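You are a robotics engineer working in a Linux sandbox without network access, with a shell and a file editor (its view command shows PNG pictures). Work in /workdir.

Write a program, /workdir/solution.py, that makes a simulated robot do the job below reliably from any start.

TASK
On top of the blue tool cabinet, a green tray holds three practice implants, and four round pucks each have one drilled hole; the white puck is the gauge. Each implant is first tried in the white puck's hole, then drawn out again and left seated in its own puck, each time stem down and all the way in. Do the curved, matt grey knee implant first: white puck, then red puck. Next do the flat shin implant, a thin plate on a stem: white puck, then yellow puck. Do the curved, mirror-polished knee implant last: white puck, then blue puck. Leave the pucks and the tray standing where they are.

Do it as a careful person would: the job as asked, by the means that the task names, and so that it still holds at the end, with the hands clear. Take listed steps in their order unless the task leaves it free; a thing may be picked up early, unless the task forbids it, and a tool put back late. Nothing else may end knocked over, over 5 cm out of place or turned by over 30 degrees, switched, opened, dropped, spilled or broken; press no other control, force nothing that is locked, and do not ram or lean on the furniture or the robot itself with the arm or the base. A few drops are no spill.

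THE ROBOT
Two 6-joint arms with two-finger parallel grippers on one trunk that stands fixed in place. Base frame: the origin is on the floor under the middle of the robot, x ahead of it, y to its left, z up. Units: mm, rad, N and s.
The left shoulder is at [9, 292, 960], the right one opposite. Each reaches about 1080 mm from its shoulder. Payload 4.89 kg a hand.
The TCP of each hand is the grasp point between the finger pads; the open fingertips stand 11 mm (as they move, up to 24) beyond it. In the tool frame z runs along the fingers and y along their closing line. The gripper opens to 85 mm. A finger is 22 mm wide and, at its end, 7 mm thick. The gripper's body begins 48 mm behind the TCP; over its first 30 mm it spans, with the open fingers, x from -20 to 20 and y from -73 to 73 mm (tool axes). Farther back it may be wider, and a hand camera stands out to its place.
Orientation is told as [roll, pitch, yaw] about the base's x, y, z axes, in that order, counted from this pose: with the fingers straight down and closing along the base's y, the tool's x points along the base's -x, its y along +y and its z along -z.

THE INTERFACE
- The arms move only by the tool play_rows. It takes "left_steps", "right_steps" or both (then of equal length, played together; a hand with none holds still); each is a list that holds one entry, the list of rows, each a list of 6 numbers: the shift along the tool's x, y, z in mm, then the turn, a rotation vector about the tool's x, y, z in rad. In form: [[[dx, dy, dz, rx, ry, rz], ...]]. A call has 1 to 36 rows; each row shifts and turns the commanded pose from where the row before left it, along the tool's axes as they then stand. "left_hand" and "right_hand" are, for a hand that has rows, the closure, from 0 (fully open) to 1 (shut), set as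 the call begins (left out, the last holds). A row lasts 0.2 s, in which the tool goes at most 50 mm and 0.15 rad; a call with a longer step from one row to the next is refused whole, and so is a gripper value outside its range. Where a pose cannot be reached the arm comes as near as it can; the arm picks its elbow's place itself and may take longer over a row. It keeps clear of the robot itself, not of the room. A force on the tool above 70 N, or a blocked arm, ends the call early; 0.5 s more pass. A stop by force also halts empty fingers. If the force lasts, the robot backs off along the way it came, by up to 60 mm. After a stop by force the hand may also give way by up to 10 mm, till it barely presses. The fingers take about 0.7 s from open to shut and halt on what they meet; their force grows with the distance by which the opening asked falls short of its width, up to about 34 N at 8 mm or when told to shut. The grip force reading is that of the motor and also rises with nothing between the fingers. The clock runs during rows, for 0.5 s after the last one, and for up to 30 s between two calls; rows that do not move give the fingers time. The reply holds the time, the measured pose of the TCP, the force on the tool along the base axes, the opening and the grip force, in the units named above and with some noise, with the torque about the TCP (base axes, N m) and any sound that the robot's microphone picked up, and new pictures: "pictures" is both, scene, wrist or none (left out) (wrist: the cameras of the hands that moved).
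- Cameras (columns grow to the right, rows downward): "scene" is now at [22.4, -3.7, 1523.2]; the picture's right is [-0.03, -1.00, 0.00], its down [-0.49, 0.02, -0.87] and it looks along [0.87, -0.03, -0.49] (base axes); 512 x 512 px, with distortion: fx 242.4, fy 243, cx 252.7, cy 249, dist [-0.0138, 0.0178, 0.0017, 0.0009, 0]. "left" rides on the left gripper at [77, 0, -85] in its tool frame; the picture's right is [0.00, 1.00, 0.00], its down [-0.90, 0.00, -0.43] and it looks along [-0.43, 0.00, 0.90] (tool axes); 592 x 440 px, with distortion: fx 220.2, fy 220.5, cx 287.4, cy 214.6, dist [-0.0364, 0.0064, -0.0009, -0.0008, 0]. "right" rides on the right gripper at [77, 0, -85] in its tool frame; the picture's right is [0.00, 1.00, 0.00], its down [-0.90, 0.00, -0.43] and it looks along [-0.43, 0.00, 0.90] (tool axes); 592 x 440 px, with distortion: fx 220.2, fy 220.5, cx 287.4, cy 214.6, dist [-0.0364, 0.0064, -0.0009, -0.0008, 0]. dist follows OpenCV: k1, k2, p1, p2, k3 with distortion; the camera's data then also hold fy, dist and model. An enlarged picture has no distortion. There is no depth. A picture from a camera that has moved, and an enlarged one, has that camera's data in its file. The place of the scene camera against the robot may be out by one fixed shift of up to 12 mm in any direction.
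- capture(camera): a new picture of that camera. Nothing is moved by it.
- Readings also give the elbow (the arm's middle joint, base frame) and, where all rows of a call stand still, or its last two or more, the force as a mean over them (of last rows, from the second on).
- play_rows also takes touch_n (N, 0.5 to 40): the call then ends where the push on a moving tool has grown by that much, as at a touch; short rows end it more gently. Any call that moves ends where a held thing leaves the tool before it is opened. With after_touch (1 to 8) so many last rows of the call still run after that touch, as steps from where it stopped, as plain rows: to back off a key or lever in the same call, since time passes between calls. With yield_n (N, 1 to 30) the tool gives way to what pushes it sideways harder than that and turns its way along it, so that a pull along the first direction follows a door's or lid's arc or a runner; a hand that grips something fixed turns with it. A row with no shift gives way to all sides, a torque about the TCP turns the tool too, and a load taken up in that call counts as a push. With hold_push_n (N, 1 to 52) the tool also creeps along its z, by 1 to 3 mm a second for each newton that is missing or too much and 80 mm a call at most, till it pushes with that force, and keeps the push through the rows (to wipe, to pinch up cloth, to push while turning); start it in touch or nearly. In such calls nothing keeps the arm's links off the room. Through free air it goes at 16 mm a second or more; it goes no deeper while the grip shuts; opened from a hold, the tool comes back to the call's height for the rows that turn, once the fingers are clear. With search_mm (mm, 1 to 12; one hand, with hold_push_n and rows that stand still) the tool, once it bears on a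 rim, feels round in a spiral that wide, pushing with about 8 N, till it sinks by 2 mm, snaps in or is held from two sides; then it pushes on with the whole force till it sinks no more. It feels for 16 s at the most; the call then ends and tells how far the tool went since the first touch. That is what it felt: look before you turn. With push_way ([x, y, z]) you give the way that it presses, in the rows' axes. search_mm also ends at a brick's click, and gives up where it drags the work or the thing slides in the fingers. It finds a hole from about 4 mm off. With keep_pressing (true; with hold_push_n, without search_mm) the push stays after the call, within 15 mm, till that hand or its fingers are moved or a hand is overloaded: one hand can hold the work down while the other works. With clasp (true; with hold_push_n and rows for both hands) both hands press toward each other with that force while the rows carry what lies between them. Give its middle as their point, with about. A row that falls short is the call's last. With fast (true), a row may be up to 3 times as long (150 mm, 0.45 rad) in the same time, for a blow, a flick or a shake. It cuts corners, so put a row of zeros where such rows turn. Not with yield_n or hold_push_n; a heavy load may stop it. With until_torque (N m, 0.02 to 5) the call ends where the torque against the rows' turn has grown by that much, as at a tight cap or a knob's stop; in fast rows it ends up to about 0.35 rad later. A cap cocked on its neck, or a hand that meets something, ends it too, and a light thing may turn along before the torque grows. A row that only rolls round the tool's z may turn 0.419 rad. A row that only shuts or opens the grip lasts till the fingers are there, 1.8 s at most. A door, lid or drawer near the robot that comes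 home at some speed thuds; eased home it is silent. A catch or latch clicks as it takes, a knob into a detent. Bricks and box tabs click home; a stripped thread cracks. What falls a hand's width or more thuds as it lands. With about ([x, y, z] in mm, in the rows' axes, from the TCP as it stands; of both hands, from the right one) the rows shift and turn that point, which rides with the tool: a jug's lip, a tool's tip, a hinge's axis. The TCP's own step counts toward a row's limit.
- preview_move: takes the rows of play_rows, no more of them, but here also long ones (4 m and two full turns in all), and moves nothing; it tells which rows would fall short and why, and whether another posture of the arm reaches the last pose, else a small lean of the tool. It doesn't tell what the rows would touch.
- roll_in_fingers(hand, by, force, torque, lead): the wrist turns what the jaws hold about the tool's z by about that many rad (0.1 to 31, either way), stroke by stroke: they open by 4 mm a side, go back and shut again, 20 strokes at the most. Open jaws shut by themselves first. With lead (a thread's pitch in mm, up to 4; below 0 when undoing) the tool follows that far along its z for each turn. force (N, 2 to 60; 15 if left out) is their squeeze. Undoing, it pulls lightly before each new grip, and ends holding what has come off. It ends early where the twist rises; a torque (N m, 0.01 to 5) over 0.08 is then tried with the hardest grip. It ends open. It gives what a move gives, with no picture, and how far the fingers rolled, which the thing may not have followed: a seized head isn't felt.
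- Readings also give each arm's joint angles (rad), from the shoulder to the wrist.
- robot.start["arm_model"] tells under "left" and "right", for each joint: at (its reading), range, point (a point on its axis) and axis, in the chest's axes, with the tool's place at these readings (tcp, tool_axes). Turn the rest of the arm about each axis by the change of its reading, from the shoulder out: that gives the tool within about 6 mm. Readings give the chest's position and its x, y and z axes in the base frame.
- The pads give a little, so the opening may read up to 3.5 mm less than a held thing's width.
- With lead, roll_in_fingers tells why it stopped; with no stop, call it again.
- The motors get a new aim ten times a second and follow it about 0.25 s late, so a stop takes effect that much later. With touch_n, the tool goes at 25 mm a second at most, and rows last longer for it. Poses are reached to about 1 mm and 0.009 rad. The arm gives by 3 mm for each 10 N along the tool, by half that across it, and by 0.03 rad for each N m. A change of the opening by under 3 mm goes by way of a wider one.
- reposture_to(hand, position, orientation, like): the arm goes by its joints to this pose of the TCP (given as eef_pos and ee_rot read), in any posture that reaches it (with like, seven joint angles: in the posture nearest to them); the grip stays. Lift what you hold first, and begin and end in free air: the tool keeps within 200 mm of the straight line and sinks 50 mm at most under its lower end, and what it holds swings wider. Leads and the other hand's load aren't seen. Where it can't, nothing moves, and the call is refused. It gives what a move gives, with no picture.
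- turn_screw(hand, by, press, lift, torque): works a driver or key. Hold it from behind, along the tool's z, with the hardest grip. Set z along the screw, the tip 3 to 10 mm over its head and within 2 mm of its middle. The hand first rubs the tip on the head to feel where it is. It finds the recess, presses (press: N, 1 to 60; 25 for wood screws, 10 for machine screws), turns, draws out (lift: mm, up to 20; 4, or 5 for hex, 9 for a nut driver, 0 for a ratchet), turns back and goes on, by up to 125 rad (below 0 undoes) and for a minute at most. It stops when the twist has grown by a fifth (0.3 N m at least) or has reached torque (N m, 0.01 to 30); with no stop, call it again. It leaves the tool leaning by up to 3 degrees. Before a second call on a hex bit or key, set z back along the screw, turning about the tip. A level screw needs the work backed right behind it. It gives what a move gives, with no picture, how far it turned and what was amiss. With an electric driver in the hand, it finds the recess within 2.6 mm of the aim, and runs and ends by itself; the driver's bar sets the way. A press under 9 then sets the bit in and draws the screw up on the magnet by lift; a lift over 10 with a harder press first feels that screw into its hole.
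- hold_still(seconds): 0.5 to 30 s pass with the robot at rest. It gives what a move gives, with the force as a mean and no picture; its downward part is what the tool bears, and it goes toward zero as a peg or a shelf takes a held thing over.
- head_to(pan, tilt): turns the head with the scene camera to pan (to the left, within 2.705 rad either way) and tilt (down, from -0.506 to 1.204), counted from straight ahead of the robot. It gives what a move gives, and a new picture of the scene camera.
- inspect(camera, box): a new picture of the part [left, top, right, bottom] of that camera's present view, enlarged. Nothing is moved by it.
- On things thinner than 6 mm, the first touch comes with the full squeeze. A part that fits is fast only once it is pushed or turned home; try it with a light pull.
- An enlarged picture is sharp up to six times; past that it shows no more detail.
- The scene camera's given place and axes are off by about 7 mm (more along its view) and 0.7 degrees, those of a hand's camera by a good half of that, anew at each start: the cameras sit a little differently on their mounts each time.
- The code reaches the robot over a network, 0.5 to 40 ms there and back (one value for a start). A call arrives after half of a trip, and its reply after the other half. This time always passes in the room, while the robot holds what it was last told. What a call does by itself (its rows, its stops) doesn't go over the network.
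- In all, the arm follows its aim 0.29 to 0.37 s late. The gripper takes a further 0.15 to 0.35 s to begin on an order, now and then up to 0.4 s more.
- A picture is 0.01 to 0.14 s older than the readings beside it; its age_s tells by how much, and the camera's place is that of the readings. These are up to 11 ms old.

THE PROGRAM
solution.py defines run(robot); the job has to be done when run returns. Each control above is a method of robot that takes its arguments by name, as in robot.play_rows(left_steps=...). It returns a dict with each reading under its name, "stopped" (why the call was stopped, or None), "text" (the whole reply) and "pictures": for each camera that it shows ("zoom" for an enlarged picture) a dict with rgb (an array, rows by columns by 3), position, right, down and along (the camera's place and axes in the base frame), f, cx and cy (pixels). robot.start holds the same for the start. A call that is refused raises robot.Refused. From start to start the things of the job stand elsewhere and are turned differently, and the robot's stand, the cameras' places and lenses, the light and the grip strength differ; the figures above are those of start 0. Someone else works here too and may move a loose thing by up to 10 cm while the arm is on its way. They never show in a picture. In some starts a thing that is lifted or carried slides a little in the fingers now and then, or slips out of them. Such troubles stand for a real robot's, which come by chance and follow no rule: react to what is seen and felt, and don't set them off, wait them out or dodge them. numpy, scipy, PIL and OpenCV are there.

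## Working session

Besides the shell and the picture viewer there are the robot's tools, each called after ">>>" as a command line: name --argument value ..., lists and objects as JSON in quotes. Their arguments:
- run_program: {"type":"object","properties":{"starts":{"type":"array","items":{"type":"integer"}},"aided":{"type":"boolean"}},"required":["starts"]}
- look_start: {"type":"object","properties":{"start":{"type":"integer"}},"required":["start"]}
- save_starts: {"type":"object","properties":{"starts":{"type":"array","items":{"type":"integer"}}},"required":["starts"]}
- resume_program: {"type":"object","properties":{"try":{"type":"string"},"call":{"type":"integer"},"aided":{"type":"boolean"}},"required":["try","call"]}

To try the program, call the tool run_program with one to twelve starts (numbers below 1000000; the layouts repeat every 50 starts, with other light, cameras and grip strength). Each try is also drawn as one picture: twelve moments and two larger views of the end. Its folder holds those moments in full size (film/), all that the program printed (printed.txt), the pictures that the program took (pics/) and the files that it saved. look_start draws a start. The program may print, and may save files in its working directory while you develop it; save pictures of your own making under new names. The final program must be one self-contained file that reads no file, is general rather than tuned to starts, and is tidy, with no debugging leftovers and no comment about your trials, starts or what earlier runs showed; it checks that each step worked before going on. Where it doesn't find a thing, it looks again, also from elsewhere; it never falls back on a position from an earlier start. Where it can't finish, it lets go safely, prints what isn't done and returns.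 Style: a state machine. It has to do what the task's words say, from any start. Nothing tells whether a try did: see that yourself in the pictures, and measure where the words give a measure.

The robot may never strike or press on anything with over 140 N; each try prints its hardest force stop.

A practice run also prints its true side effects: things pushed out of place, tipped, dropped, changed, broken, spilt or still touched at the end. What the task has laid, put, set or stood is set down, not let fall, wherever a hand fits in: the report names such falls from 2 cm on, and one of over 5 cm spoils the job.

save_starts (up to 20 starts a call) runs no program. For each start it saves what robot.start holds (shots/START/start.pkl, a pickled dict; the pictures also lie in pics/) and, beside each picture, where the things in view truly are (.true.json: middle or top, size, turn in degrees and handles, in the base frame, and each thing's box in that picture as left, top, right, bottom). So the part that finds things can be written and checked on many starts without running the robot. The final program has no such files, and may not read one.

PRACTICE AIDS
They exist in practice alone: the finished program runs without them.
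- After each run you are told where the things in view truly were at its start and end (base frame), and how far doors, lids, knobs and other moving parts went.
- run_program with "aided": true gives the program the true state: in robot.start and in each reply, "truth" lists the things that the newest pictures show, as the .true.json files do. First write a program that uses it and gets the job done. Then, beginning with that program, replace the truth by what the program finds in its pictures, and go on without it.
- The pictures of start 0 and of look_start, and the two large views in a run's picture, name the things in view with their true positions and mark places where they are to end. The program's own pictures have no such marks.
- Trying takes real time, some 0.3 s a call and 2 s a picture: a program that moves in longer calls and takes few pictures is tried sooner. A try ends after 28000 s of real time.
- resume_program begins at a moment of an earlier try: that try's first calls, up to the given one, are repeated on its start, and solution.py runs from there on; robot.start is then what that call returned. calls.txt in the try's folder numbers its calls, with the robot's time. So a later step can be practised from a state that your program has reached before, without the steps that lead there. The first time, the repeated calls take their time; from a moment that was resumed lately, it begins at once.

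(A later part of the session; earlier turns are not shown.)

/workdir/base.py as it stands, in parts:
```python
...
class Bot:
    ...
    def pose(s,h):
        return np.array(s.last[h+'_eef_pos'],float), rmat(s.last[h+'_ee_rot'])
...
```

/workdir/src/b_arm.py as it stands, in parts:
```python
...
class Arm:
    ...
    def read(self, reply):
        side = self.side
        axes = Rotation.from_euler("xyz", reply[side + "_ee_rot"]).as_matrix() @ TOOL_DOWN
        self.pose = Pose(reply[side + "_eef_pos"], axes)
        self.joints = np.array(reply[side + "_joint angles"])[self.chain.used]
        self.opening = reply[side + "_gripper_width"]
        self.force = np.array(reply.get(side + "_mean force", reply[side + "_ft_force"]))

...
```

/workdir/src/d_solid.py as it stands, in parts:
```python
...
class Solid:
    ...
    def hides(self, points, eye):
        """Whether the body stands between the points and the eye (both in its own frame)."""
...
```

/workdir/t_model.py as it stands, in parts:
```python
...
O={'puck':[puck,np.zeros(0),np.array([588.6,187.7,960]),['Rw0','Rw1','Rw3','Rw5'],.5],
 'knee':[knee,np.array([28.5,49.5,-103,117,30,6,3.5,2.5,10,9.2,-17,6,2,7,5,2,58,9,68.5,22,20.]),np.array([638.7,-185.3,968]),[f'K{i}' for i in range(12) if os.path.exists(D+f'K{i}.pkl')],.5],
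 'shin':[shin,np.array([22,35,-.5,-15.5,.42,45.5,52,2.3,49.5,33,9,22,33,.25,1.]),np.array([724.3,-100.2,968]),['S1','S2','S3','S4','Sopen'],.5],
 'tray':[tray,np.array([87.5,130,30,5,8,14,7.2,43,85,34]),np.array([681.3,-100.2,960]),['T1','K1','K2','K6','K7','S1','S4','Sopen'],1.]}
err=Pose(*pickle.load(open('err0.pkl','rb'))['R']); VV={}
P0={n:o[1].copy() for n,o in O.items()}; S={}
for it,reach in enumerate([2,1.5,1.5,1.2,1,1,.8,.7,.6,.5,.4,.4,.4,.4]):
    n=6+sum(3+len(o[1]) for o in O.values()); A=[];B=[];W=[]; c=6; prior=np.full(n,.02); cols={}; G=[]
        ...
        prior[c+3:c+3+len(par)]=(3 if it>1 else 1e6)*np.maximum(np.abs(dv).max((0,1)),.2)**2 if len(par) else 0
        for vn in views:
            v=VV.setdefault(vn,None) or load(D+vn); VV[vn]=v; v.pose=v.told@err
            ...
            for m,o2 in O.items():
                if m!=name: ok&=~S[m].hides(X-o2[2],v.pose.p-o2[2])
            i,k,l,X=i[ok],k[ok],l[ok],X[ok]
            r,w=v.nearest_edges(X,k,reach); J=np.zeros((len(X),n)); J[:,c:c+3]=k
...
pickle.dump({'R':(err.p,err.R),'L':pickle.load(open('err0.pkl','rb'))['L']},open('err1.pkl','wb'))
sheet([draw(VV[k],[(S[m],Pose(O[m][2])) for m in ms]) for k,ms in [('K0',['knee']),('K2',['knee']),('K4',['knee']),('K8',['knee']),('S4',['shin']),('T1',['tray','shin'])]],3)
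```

View /workdir/pics/a.png

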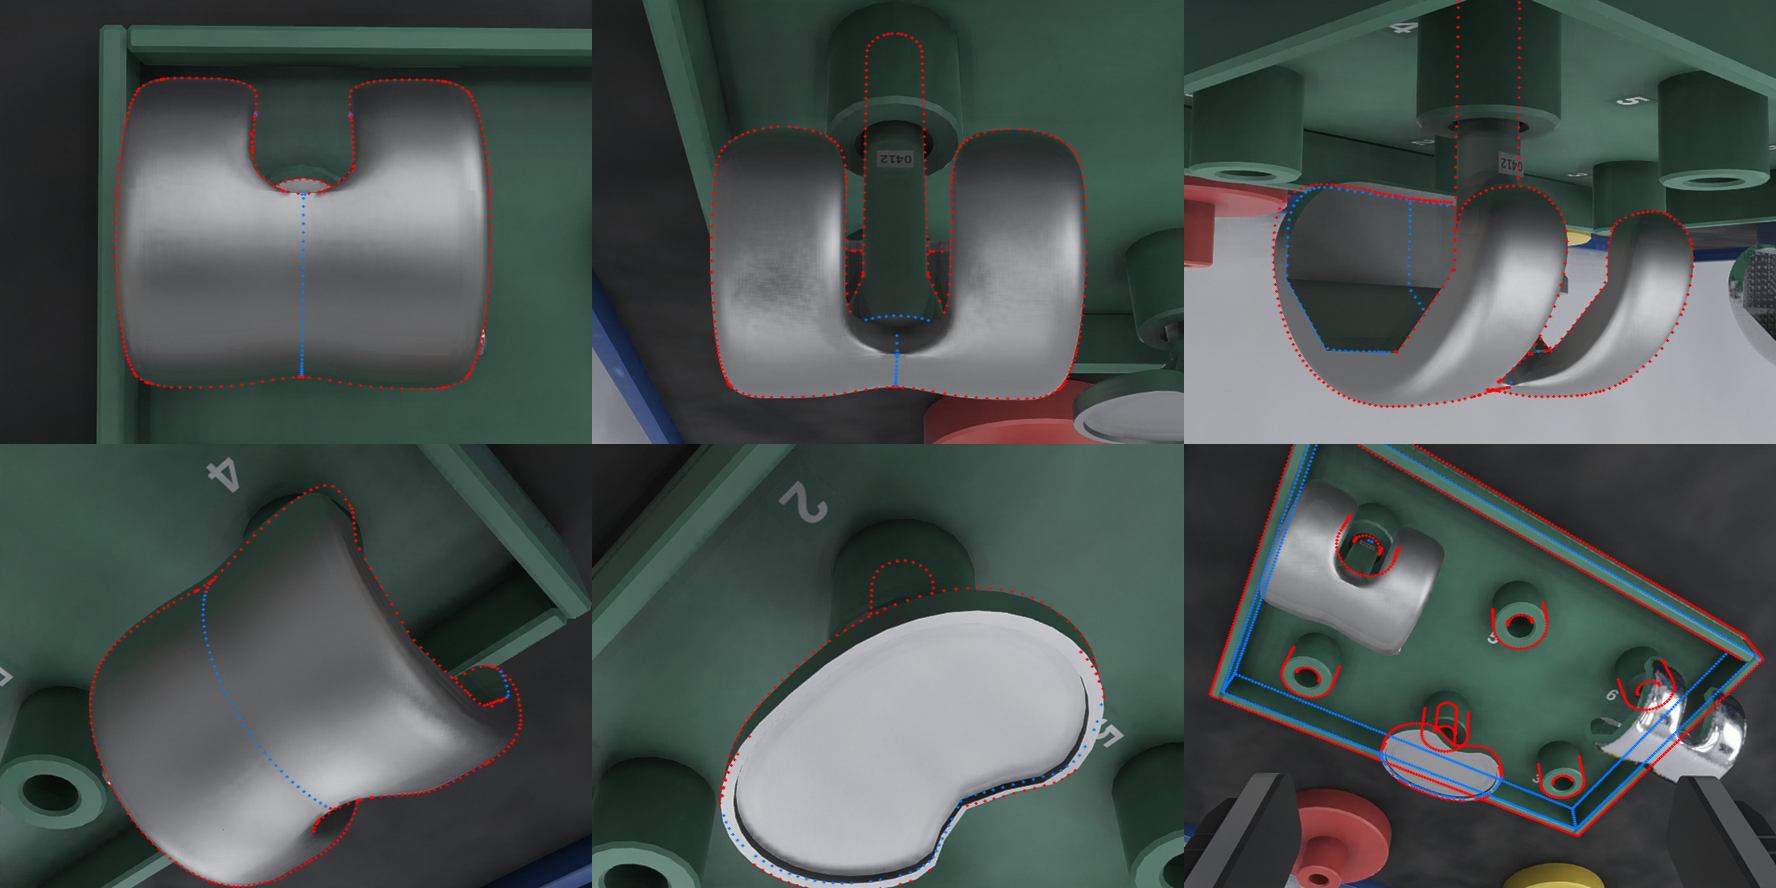

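```bash
cd /workdir; python3 - <<'E'
s=open('t_model.py').read()
s=s.replace("np.array([22,35,-.5,-15.5,.42,45.5,52,2.3,49.5,33,9,22,33,.25,1.]),np.array([724.3,-100.2,968])","np.array([22,34.8,0,-15,.45,45.5,52,2.3,49.5,33,9,22,33,.25,.85]),np.array([723.1,-100.2,968])")
s=s.replace("        for vn in views:","        if name in('knee','shin'): prior[c+2]=1e6\n        if name=='shin': prior[c+3+7]=1e6; prior[c+3+6]=1e6\n        for vn in views:")
s=s.replace("enumerate([2,1.5,1.5,1.2,1,1,.8,.7,.6,.5,.4,.4,.4,.4])","enumerate([1,1,1,.8,.7,.6,.5,.5,.4,.4,.4,.4,.3,.3])")
s=s.replace("np.array([28.5,49.5,-103,117,30,6,3.5,2.5,10,9.2,-17,6,2,7,5,2,58,9,68.5,22,20.]),np.array([638.7,-185.3,968])","np.array([28.75,49.3,-103.9,117,29.9,6.7,2.6,2,9.5,8.7,-14.7,6.7,1.45,8.5,5.7,1.6,56.7,9.5,68.8,21.8,20.3]),np.array([638.1,-185.2,968])")
s=s.replace("np.array([87.5,130,30,5,8,14,7.2,43,85,34]),np.array([681.3,-100.2,960])","np.array([87.5,130,26.5,5.5,8,14,7,42.5,85,34]),np.array([680.5,-100.2,960])")
s=s.replace("err0.pkl','rb'))['R']); VV","err1.pkl','rb'))['R']); VV")
s=s.replace("if m!=name: ok&=~S[m].hides(X-o2[2],v.pose.p-o2[2])","if m!=name: ok&=~S[m].hides(X-o2[2],v.pose.p-o2[2])\n            if name=='knee': ok&=np.abs(s.points[i][:,1])>.05")
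s=s.replace("[('K0',['knee']),('K2',['knee']),('K4',['knee']),('K8',['knee']),('S4',['shin']),('T1',['tray','shin'])]],3)","[('S1',['shin']),('S2',['shin']),('S4',['shin'])]],3)")
open('t_model.py','w').write(s)
E
python3 t_model.py
```

```text
[-2.12 -3.23  1.1 ] [-0.27  0.46 -0.43]
puck [588.58 187.81 959.92] [] 0.087
knee [ 638.16 -185.21  968.  ] [  28.66   49.12 -103.7   117.12   29.87    6.89    2.57    2.01    9.46    8.69  -14.58    6.61    1.07    8.77    6.16    1.61   56.34    9.63   68.56
   21.78   20.28] 0.121
shin [ 723.11 -100.15  968.  ] [ 23.32  34.72   0.06 -15.     0.36  46.56  52.     2.3   50.6   34.04   8.44  21.33  34.78   0.26   0.9 ] 0.147
tray [ 680.57 -100.3   961.16] [ 87.59 130.21  25.17   5.88   6.98  13.75   7.18  42.54  84.9   33.06] 0.141
```

View /workdir/pics/a.png

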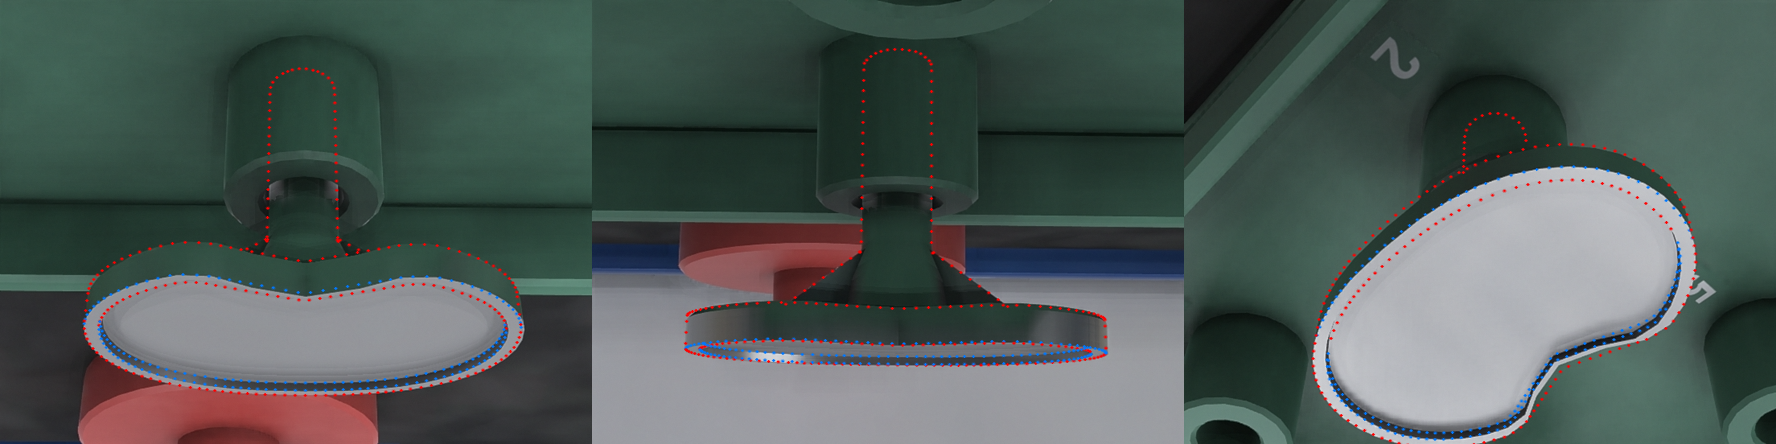

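```bash
cd /workdir && ls && wc -l src/*.py *.py
```

```text
base.py
dev.py
e1.py
e2.py
e3.py
e4.py
e5.py
e6.py
err0.pkl
err1.pkl
mont.py
pics
runs
shots
solution.py
src
start0
t_cal.py
t_cal2.py
t_kin.py
t_model.py
t_ortho.py
tab.py
tl.py
   77 src/a_geom.py
  131 src/b_arm.py
   78 src/c_view.py
   89 src/d_solid.py
   76 base.py
    9 dev.py
   28 e1.py
   42 e2.py
   29 e3.py
   24 e4.py
   28 e5.py
   35 e6.py
   10 mont.py
  297 solution.py
   33 t_cal.py
   35 t_cal2.py
   15 t_kin.py
   79 t_model.py
   14 t_ortho.py
   11 tab.py
   19 tl.py
 1159 total
```

```bash
cd /workdir && cat src/a_geom.py src/b_arm.py
```

```text
import functools
import itertools

import cv2
import numpy as np
from scipy import ndimage
from scipy.spatial.transform import Rotation

# ---------------------------------------------------------------- geometry

UP = np.array([0.0, 0.0, 1.0])
TOOL_DOWN = np.diag([-1.0, 1.0, -1.0])


def unit(v):
    v = np.asarray(v, float)
    return v / np.maximum(np.linalg.norm(v, axis=-1, keepdims=True), 1e-12)


def turn(vector):
    return cv2.Rodrigues(np.asarray(vector, float))[0]


def turn_vector(matrix):
    return Rotation.from_matrix(matrix).as_rotvec()


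class Pose:
    """A rigid placement: axes R (as columns) and origin p."""

    def __init__(self, p=(0, 0, 0), R=None):
        self.p = np.array(p, float)
        self.R = np.eye(3) if R is None else np.array(R, float)

    def __matmul__(self, other):
        return Pose(self.p + self.R @ other.p, self.R @ other.R)

    def __call__(self, points):
        return np.asarray(points, float) @ self.R.T + self.p

    def inverse(self):
        return Pose(-self.R.T @ self.p, self.R.T)

    def shifted(self, shift):
        return Pose(self.p + shift, self.R)

    def raised(self, height):
        return self.shifted(UP * height)

    def at_height(self, z):
        return self.raised(z - self.p[2])

    def nudged(self, step, about):
        """Shifted by step[:3] and turned by step[3:] about the given point."""
        R = turn(step[3:])
        return Pose(about + R @ (self.p - about) + step[:3], R @ self.R)

    def gap(self, other):
        cosine = (np.trace(self.R.T @ other.R) - 1) / 2
        return np.linalg.norm(self.p - other.p), np.arccos(np.clip(cosine, -1, 1))

    def toward(self, other, share):
        swing = turn_vector(self.R.T @ other.R)
        return Pose(self.p + share * (other.p - self.p), self.R @ turn(share * swing))


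def upright(p, yaw=0.0):
    return Pose(p, turn(UP * yaw))


def leaning(lean, yaw):
    """Tool axes with the fingers tipped forward by lean, forward being the heading yaw."""
    return turn(UP * yaw) @ turn([0, -lean, 0]) @ TOOL_DOWN


def heading(vector):
    return np.arctan2(vector[1], vector[0])


# ---------------------------------------------------------------- the arms

CAMERA_TILT = 0.444
CAMERA_MOUNT = Pose([77, 0, -85], turn([0, -CAMERA_TILT, 0]) @ turn(UP * np.pi / 2))
FULL_OPENING = 85.0
STILL = [0.0] * 6


class Kinematics:
    """The arm's chain as robot.start tells it, in the base frame."""

    def __init__(self, model, chest):
        self.used = [i for i, axis in enumerate(model["axis"]) if np.any(axis)]
        self.at = np.array(model["at"])[self.used]
        self.low, self.high = np.array(model["range"])[self.used].T
        self.points = chest(model["point"])[self.used]
        self.axes = unit(np.array(model["axis"])[self.used] @ chest.R.T)
        self.tool = chest @ Pose(model["tcp"], Rotation.from_matrix(np.array(model["tool_axes"]).T).as_matrix())

    def forward(self, q):
        R, p = np.eye(3), np.zeros(3)
        points, axes = np.empty((6, 3)), np.empty((6, 3))
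        for i in range(6):
            points[i], axes[i] = R @ self.points[i] + p, R @ self.axes[i]
            R = R @ turn(self.axes[i] * (q[i] - self.at[i]))
            p = points[i] - R @ self.points[i]
        return Pose(p, R) @ self.tool, points, axes

    def solve(self, pose, q):
        """Joint angles near q that give the pose well inside the joints' ranges, or None."""
        for _ in range(25):
            tool, points, axes = self.forward(q)
            miss = np.r_[(pose.p - tool.p) / 300, cv2.Rodrigues(pose.R @ tool.R.T)[0].ravel()]
            if np.abs(miss).max() < 1e-3:
                inside = np.all(q > self.low + 0.12) and np.all(q < self.high - 0.12)
                return q if inside and q[2] > 0.3 and abs(np.sin(q[4])) > 0.25 else None
            J = np.vstack([np.cross(axes, tool.p - points).T / 300, axes.T])
            step = np.linalg.solve(J.T @ J + 1e-4 * np.eye(6), J.T @ miss)
            q = q + step * min(1.0, 0.5 / np.abs(step).max())
        return None

    def follow(self, q, start, poses):
        """The joint angles all along straight moves through the poses, or None."""
        course = []
        for pose in poses:
            far, angle = start.gap(pose)
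            count = int(max(far / 70, angle / 0.35)) + 1
            for k in range(1, count + 1):
                q = self.solve(start.toward(pose, k / count), q)
                if q is None:
                    return None
                course.append(q)
            start = pose
        return course


class Arm:
    """One arm with its gripper and camera; it keeps track of the commanded pose."""

    def __init__(self, robot, side):
        start = robot.start
        self.robot, self.side = robot, side
        chest = Pose(start["chest position"], np.array(start["chest axes"]).T)
        self.chain = Kinematics(start["arm_model"][side], chest)
        self.lens = start["pictures"][side]
        self.mount_error = Pose()
        self.read(start)
        self.aim = self.pose

    def read(self, reply):
        side = self.side
        axes = Rotation.from_euler("xyz", reply[side + "_ee_rot"]).as_matrix() @ TOOL_DOWN
        self.pose = Pose(reply[side + "_eef_pos"], axes)
        self.joints = np.array(reply[side + "_joint angles"])[self.chain.used]
        self.opening = reply[side + "_gripper_width"]
        self.force = np.array(reply.get(side + "_mean force", reply[side + "_ft_force"]))

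    def play(self, rows, closure=None, **options):
        if closure is not None:
            options[self.side + "_hand"] = float(closure)
        reply = self.robot.play_rows(**{self.side + "_steps": [rows]}, **options)
        self.read(reply)
        return reply["stopped"]

    def move(self, poses, step=45.0, rest=0, **options):
        """Straight moves through the poses; returns why they were stopped, or None."""
        poses = [poses] if isinstance(poses, Pose) else poses
        stops, last = [], self.aim
        for pose in poses:
            far, angle = last.gap(pose)
            count = max(1, int(np.ceil(max(far / step, angle / min(0.14, step / 280)))))
            stops += [last.toward(pose, k / count) for k in range(1, count + 1)]
            last = pose
        stops += [last] * rest
        for first in range(0, len(stops), 36):
            course = [self.aim] + stops[first:first + 36]
            steps = [a.inverse() @ b for a, b in zip(course, course[1:])]
            stopped = self.play([np.r_[s.p, turn_vector(s.R)].round(5).tolist() for s in steps], **options)
            self.aim = course[-1]
            if stopped and "row's line" in stopped:
                way = unit(course[-1].p - course[0].p)
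                self.aim = self.aim.shifted(way * ((self.pose.p - self.aim.p) @ way))
            far, angle = self.aim.gap(self.pose)
            if far > 8 or angle > 0.04 or (stopped and "row's line" not in stopped):
                self.aim = self.pose
                return stopped or "the arm fell short"
            if stopped:
                return stopped
        return None

    def grip(self, opening):
        self.play([STILL], closure=np.clip(1 - opening / FULL_OPENING, 0, 1))

    def camera(self, tool=None):
        return (tool or self.pose) @ CAMERA_MOUNT @ self.mount_error

    def picture(self):
        return View(self.robot.capture(camera=self.side)["pictures"][self.side], self.mount_error)

    def close_up(self, points, margin=8.0):
        """An enlarged picture that takes in the points with a margin (mm) round them."""
        whole = View(self.lens, pose=self.camera())
        pixels, size = whole.project(points), np.array(whole.size)
        margin = margin * whole.f[0] / max(whole.depth(points).min(), 60)
        low, high = pixels.min(0) - margin, pixels.max(0) + margin
        span = size * np.clip(((high - low) / size).max(), 1 / 6, 0.99)
        corner = np.clip((low + high - span) / 2, 0, size - 1 - span)
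        box = [int(v) for v in np.r_[corner, corner + span]]
        return View(self.robot.inspect(camera=self.side, box=box)["pictures"]["zoom"], self.mount_error)
```

```bash
cd /workdir && cat src/c_view.py src/d_solid.py dev.py tl.py
```

```text
# ---------------------------------------------------------------- pictures

class View:
    """A picture with its camera; the camera's axes are right, down and along."""

    def __init__(self, picture, mount_error=None, pose=None):
        axes = np.array([picture["right"], picture["down"], picture["along"]]).T
        self.told = Pose(picture["position"], Rotation.from_matrix(axes).as_matrix())
        self.pose = pose or self.told @ (mount_error or Pose())
        self.f = np.array([picture["f"], picture.get("fy", picture["f"])])
        self.centre = np.array([picture["cx"], picture["cy"]])
        self.dist = np.array(picture.get("dist", np.zeros(5)), float)
        self.rgb = picture["rgb"]
        self.size = self.rgb.shape[1::-1]

    def depth(self, points):
        return (np.asarray(points) - self.pose.p) @ self.pose.R[:, 2]

    def project(self, points):
        local = (np.asarray(points, float) - self.pose.p) @ self.pose.R
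        flat = local[..., :2] / np.maximum(local[..., 2:], 1.0)
        if self.dist.any():
            k1, k2, p1, p2, k3 = self.dist
            x, y = flat[..., 0], flat[..., 1]
            r = np.minimum(x * x + y * y, 4.0)
            gain = 1 + r * (k1 + r * (k2 + r * k3))
            flat = np.stack([x * gain + 2 * p1 * x * y + p2 * (r + 2 * x * x),
                             y * gain + 2 * p2 * x * y + p1 * (r + 2 * y * y)], -1)
        return flat * self.f + self.centre

    def rays(self, pixels):
        flat = (np.asarray(pixels, float).reshape(-1, 2) - self.centre) / self.f
        if self.dist.any():
            flat = cv2.undistortPoints(flat[:, None], np.eye(3), self.dist)[:, 0]
        return np.c_[flat, np.ones(len(flat))] @ self.pose.R.T

    def on_level(self, pixels, z):
        rays = self.rays(pixels)
        return self.pose.p + rays * ((z - self.pose.p[2]) / rays[:, 2:])

    def shows(self, points, border=2):
        pixels = self.project(points)
        inside = np.all((pixels >= border) & (pixels <= np.array(self.size) - 1 - border), -1)
        return inside & (self.depth(points) > 20)

    def tones(self):
        return cv2.GaussianBlur(np.log(self.rgb.astype(np.float32) + 30), (0, 0), 0.8)

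    def sample(self, image, pixels):
        flat = np.ascontiguousarray(pixels, np.float32).reshape(len(pixels), -1, 2)
        values = cv2.remap(image, flat, None, cv2.INTER_LINEAR, borderMode=cv2.BORDER_REPLICATE)
        return values.reshape(pixels.shape[:-1] + image.shape[2:])

    def contrast(self, points, across, offsets):
        """How strong an edge is at each offset (mm) across each point, and the pixels per mm there."""
        pixels = self.project(points)
        step = self.project(points + across) - pixels
        normal = unit(step)
        line = pixels[:, None] + step[:, None] * offsets[None, :, None]
        change = 0
        for side in (-1.5, 0, 1.5):
            beside = line + side * (normal[:, ::-1] * (1, -1))[:, None]
            change = change + self.sample(self.tones, beside + normal[:, None]) - self.sample(self.tones, beside - normal[:, None])
        return np.linalg.norm(change, axis=-1) / 3, np.linalg.norm(step, axis=1)

    def nearest_edges(self, points, across, reach):
        """The offset (mm) of the likeliest edge within reach of each point, and a weight for it."""
        offsets = np.linspace(-2, 2, 41) * reach
        strength, _ = self.contrast(points, across, offsets)
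        peak = (strength[:, 1:-1] >= strength[:, :-2]) & (strength[:, 1:-1] > strength[:, 2:])
        merit = peak * np.sqrt(strength[:, 1:-1]) * np.exp(-0.5 * (offsets[1:-1] / reach) ** 2)
        row, best = np.arange(len(points)), merit.argmax(1) + 1
        before, top, after = (strength[row, best + k] for k in (-1, 0, 1))
        shift = np.clip(0.5 * (before - after) / np.minimum(before - 2 * top + after, -1e-9), -1, 1)
        return offsets[best] + shift * (offsets[1] - offsets[0]), peak.any(1) * top ** 2 / (top ** 2 + 0.1 ** 2)


# ---------------------------------------------------------------- shapes

class Solid:
    """A body made of tubes, each a grid of rings [along, round, xyz] that is closed at both ends."""

    def __init__(self, tubes, cell=0.5, spacing=2.0):
        edges, skin = [], []
        for tube in tubes:
            tube = np.concatenate([tube[:1] * 0 + tube[0].mean(0), tube, tube[:1] * 0 + tube[-1].mean(0)])
            beside = np.roll(tube, -1, 1)
            faces = np.cross(beside[1:] - tube[:-1], tube[1:] - beside[:-1])
            faces = unit(faces * np.sign(np.sum(faces * (tube[:-1] + beside[1:] - 2 * tube.mean((0, 1))))))
            for group in ((tube[1:-1], beside[1:-1], faces[:-1], faces[1:]),
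                          (tube[:-1], tube[1:], faces, np.roll(faces, 1, 1))):
                edges.append(np.stack(group, 2).reshape(-1, 4, 3))
            skin.append(np.stack([tube[:-1], beside[:-1], tube[1:], beside[1:]], 2).reshape(-1, 4, 3))
        a, b, n1, n2 = np.concatenate(edges).transpose(1, 0, 2)
        length = np.linalg.norm(b - a, axis=1)
        count = np.ceil(length / spacing - 1e-6).astype(int) * (np.sum(n1 * n2, 1) < 0.99999)
        which = np.repeat(np.arange(len(a)), count)
        share = (np.arange(len(which)) - np.repeat(np.cumsum(count) - count, count) + 0.5) / count[which]
        self.points = a[which] + (b - a)[which] * share[:, None]
        self.spans = (b - a)[which] / count[which, None]
        self.n1, self.n2 = n1[which], n2[which]
        self.sharp = np.sum(self.n1 * self.n2, 1) < 0.6
        self.fill(np.concatenate(skin), cell)

    def fill(self, quads, cell):
        self.cell, self.low = cell, quads.min((0, 1)) - 2 * cell
        self.high = quads.max((0, 1)) + 2 * cell
        self.middle, self.radius = (self.low + self.high) / 2, np.linalg.norm(self.high - self.low) / 2
        filled = np.zeros(np.ceil((self.high - self.low) / cell).astype(int) + 1, bool)
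        sides = [np.maximum(np.linalg.norm(quads[:, k] - quads[:, 0], axis=1),
                            np.linalg.norm(quads[:, 3] - quads[:, 3 - k], axis=1)) for k in (1, 2)]
        counts = 2 ** np.ceil(np.log2(np.array(sides).T / (0.6 * cell) + 2)).astype(int)
        for nu, nv in np.unique(counts, axis=0):
            u, v = (w.ravel() for w in np.meshgrid(np.linspace(0, 1, nu), np.linspace(0, 1, nv)))
            blend = np.stack([(1 - u) * (1 - v), u * (1 - v), (1 - u) * v, u * v], 1)
            dots = blend @ quads[np.all(counts == (nu, nv), 1)]
            filled[tuple(np.rint((dots.reshape(-1, 3) - self.low) / cell).astype(int).T)] = True
        self.filled = ndimage.binary_fill_holes(filled)

    def holds(self, points):
        index = np.rint((points - self.low) / self.cell).astype(int)
        index = np.clip(index, 0, np.array(self.filled.shape) - 1)
        return self.filled[index[..., 0], index[..., 1], index[..., 2]]

    def hides(self, points, eye):
        """Whether the body stands between the points and the eye (both in its own frame)."""
        way = unit(eye - points)
        with np.errstate(divide="ignore", invalid="ignore"):
            ends = np.stack([(self.low - points) / way, (self.high - points) / way])
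        near = np.maximum(ends.min(0).max(1), 0)
        far = np.minimum(ends.max(0).min(1), np.linalg.norm(eye - points, axis=1))
        hidden, passes = np.zeros(len(points), bool), near < far
        if passes.any():
            along = np.linspace(near[passes], far[passes], 40).T
            hidden[passes] = self.holds(points[passes, None] + way[passes, None] * along[..., None]).any(1)
        return hidden

    def edges(self, eye, creases=True):
        """Visible outline and crease samples: indices, directions across them, seen lengths, outline flags."""
        rays = unit(self.points - eye)
        s1, s2 = np.sum(self.n1 * rays, 1), np.sum(self.n2 * rays, 1)
        rim = s1 * s2 < 0
        index = np.flatnonzero(rim | (creases & self.sharp & (s1 < 0) & (s2 < 0)))
        across = np.cross(self.spans[index], rays[index])
        length, outward, rim = np.linalg.norm(across, axis=1), unit(self.n1[index] + self.n2[index]), rim[index]
        across = unit(across * np.sign(np.sum(across * outward, 1) + 1e-9)[:, None])
        beside = self.points[index] + np.where(rim[:, None], across, outward) * 2.2 * self.cell
        seen = ~self.hides(beside, eye) & (length > 0.15)
        seen &= ~(rim & self.holds(beside + rays[index] * 4 * self.cell))
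        return index[seen], across[seen], length[seen], rim[seen]


def lathe(profile, at=(0, 0), sides=32):
    angle = np.arange(sides) * 2 * np.pi / sides
    return np.array([np.c_[at[0] + r * np.cos(angle), at[1] + r * np.sin(angle), np.full(sides, z)] for r, z in profile])


def prism(outline, levels):
    return np.array([np.c_[outline, np.full(len(outline), z)] for z in levels])


def block(low, high):
    corners = [(low[0], low[1]), (high[0], low[1]), (high[0], high[1]), (low[0], high[1])]
    return prism(np.array(corners, float), (low[2], high[2]))

import pickle, builtins
def log(*a):
    with open('log.txt','a') as f: builtins.print(*a,file=f)
def keep(name,view,**k):
    pickle.dump(dict(pic=dict(position=view.told.p,right=view.told.R[:,0],down=view.told.R[:,1],along=view.told.R[:,2],f=view.f[0],fy=view.f[1],cx=view.centre[0],cy=view.centre[1],dist=view.dist,rgb=view.rgb),**k),open(name+'.pkl','wb'))
    cv2.imwrite(name+'.png',view.rgb[...,::-1])
def st(a,tag=''):
    log(tag,a.side,'p',a.pose.p.round(1),'err',(a.pose.p-a.aim.p).round(1),turn_vector(a.pose.R@a.aim.R.T).round(3),'F',a.force,'w',a.opening)
import glob,pickle,time,json,sys
for f in sorted(glob.glob('/workdir/src/*.py')): exec(compile(open(f).read(),f,'exec'))
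def load(p,err=None):
    d=pickle.load(open(p+'.pkl','rb')); v=View(d['pic'],err); v.extra=d; return v
def loadpic(p,err=None):
    d=json.load(open(p+'.json')); d['rgb']=cv2.imread(p+'.png')[...,::-1].copy(); return View(d,err)
def draw(v,items,scale=1):
    im=cv2.resize(v.rgb,None,fx=scale,fy=scale,interpolation=cv2.INTER_CUBIC)
    for s,pose in items:
        i,k,l,rim=s.edges(pose.inverse()(v.pose.p))
        for (x,y),r in zip((v.project(pose(s.points[i]))+.5)*scale-.5,rim):
            if abs(x)<5000 and abs(y)<5000: cv2.circle(im,(int(x*16),int(y*16)),14,(255,0,0) if r else (0,120,255),-1,cv2.LINE_AA,4)
    return im
def sheet(ims,cols,name='/workdir/pics/a.png',scale=1):
    h=max(i.shape[0] for i in ims); w=max(i.shape[1] for i in ims); W=np.zeros((h*((len(ims)+cols-1)//cols),w*cols,3),np.uint8)
    for k,i in enumerate(ims): W[k//cols*h:k//cols*h+i.shape[0],k%cols*w:k%cols*w+i.shape[1]]=i
    if scale!=1: W=cv2.resize(W,None,fx=scale,fy=scale,interpolation=cv2.INTER_AREA)
    cv2.imwrite(name,W[...,::-1])
np.set_printoptions(precision=2,suppress=True,linewidth=160)
```

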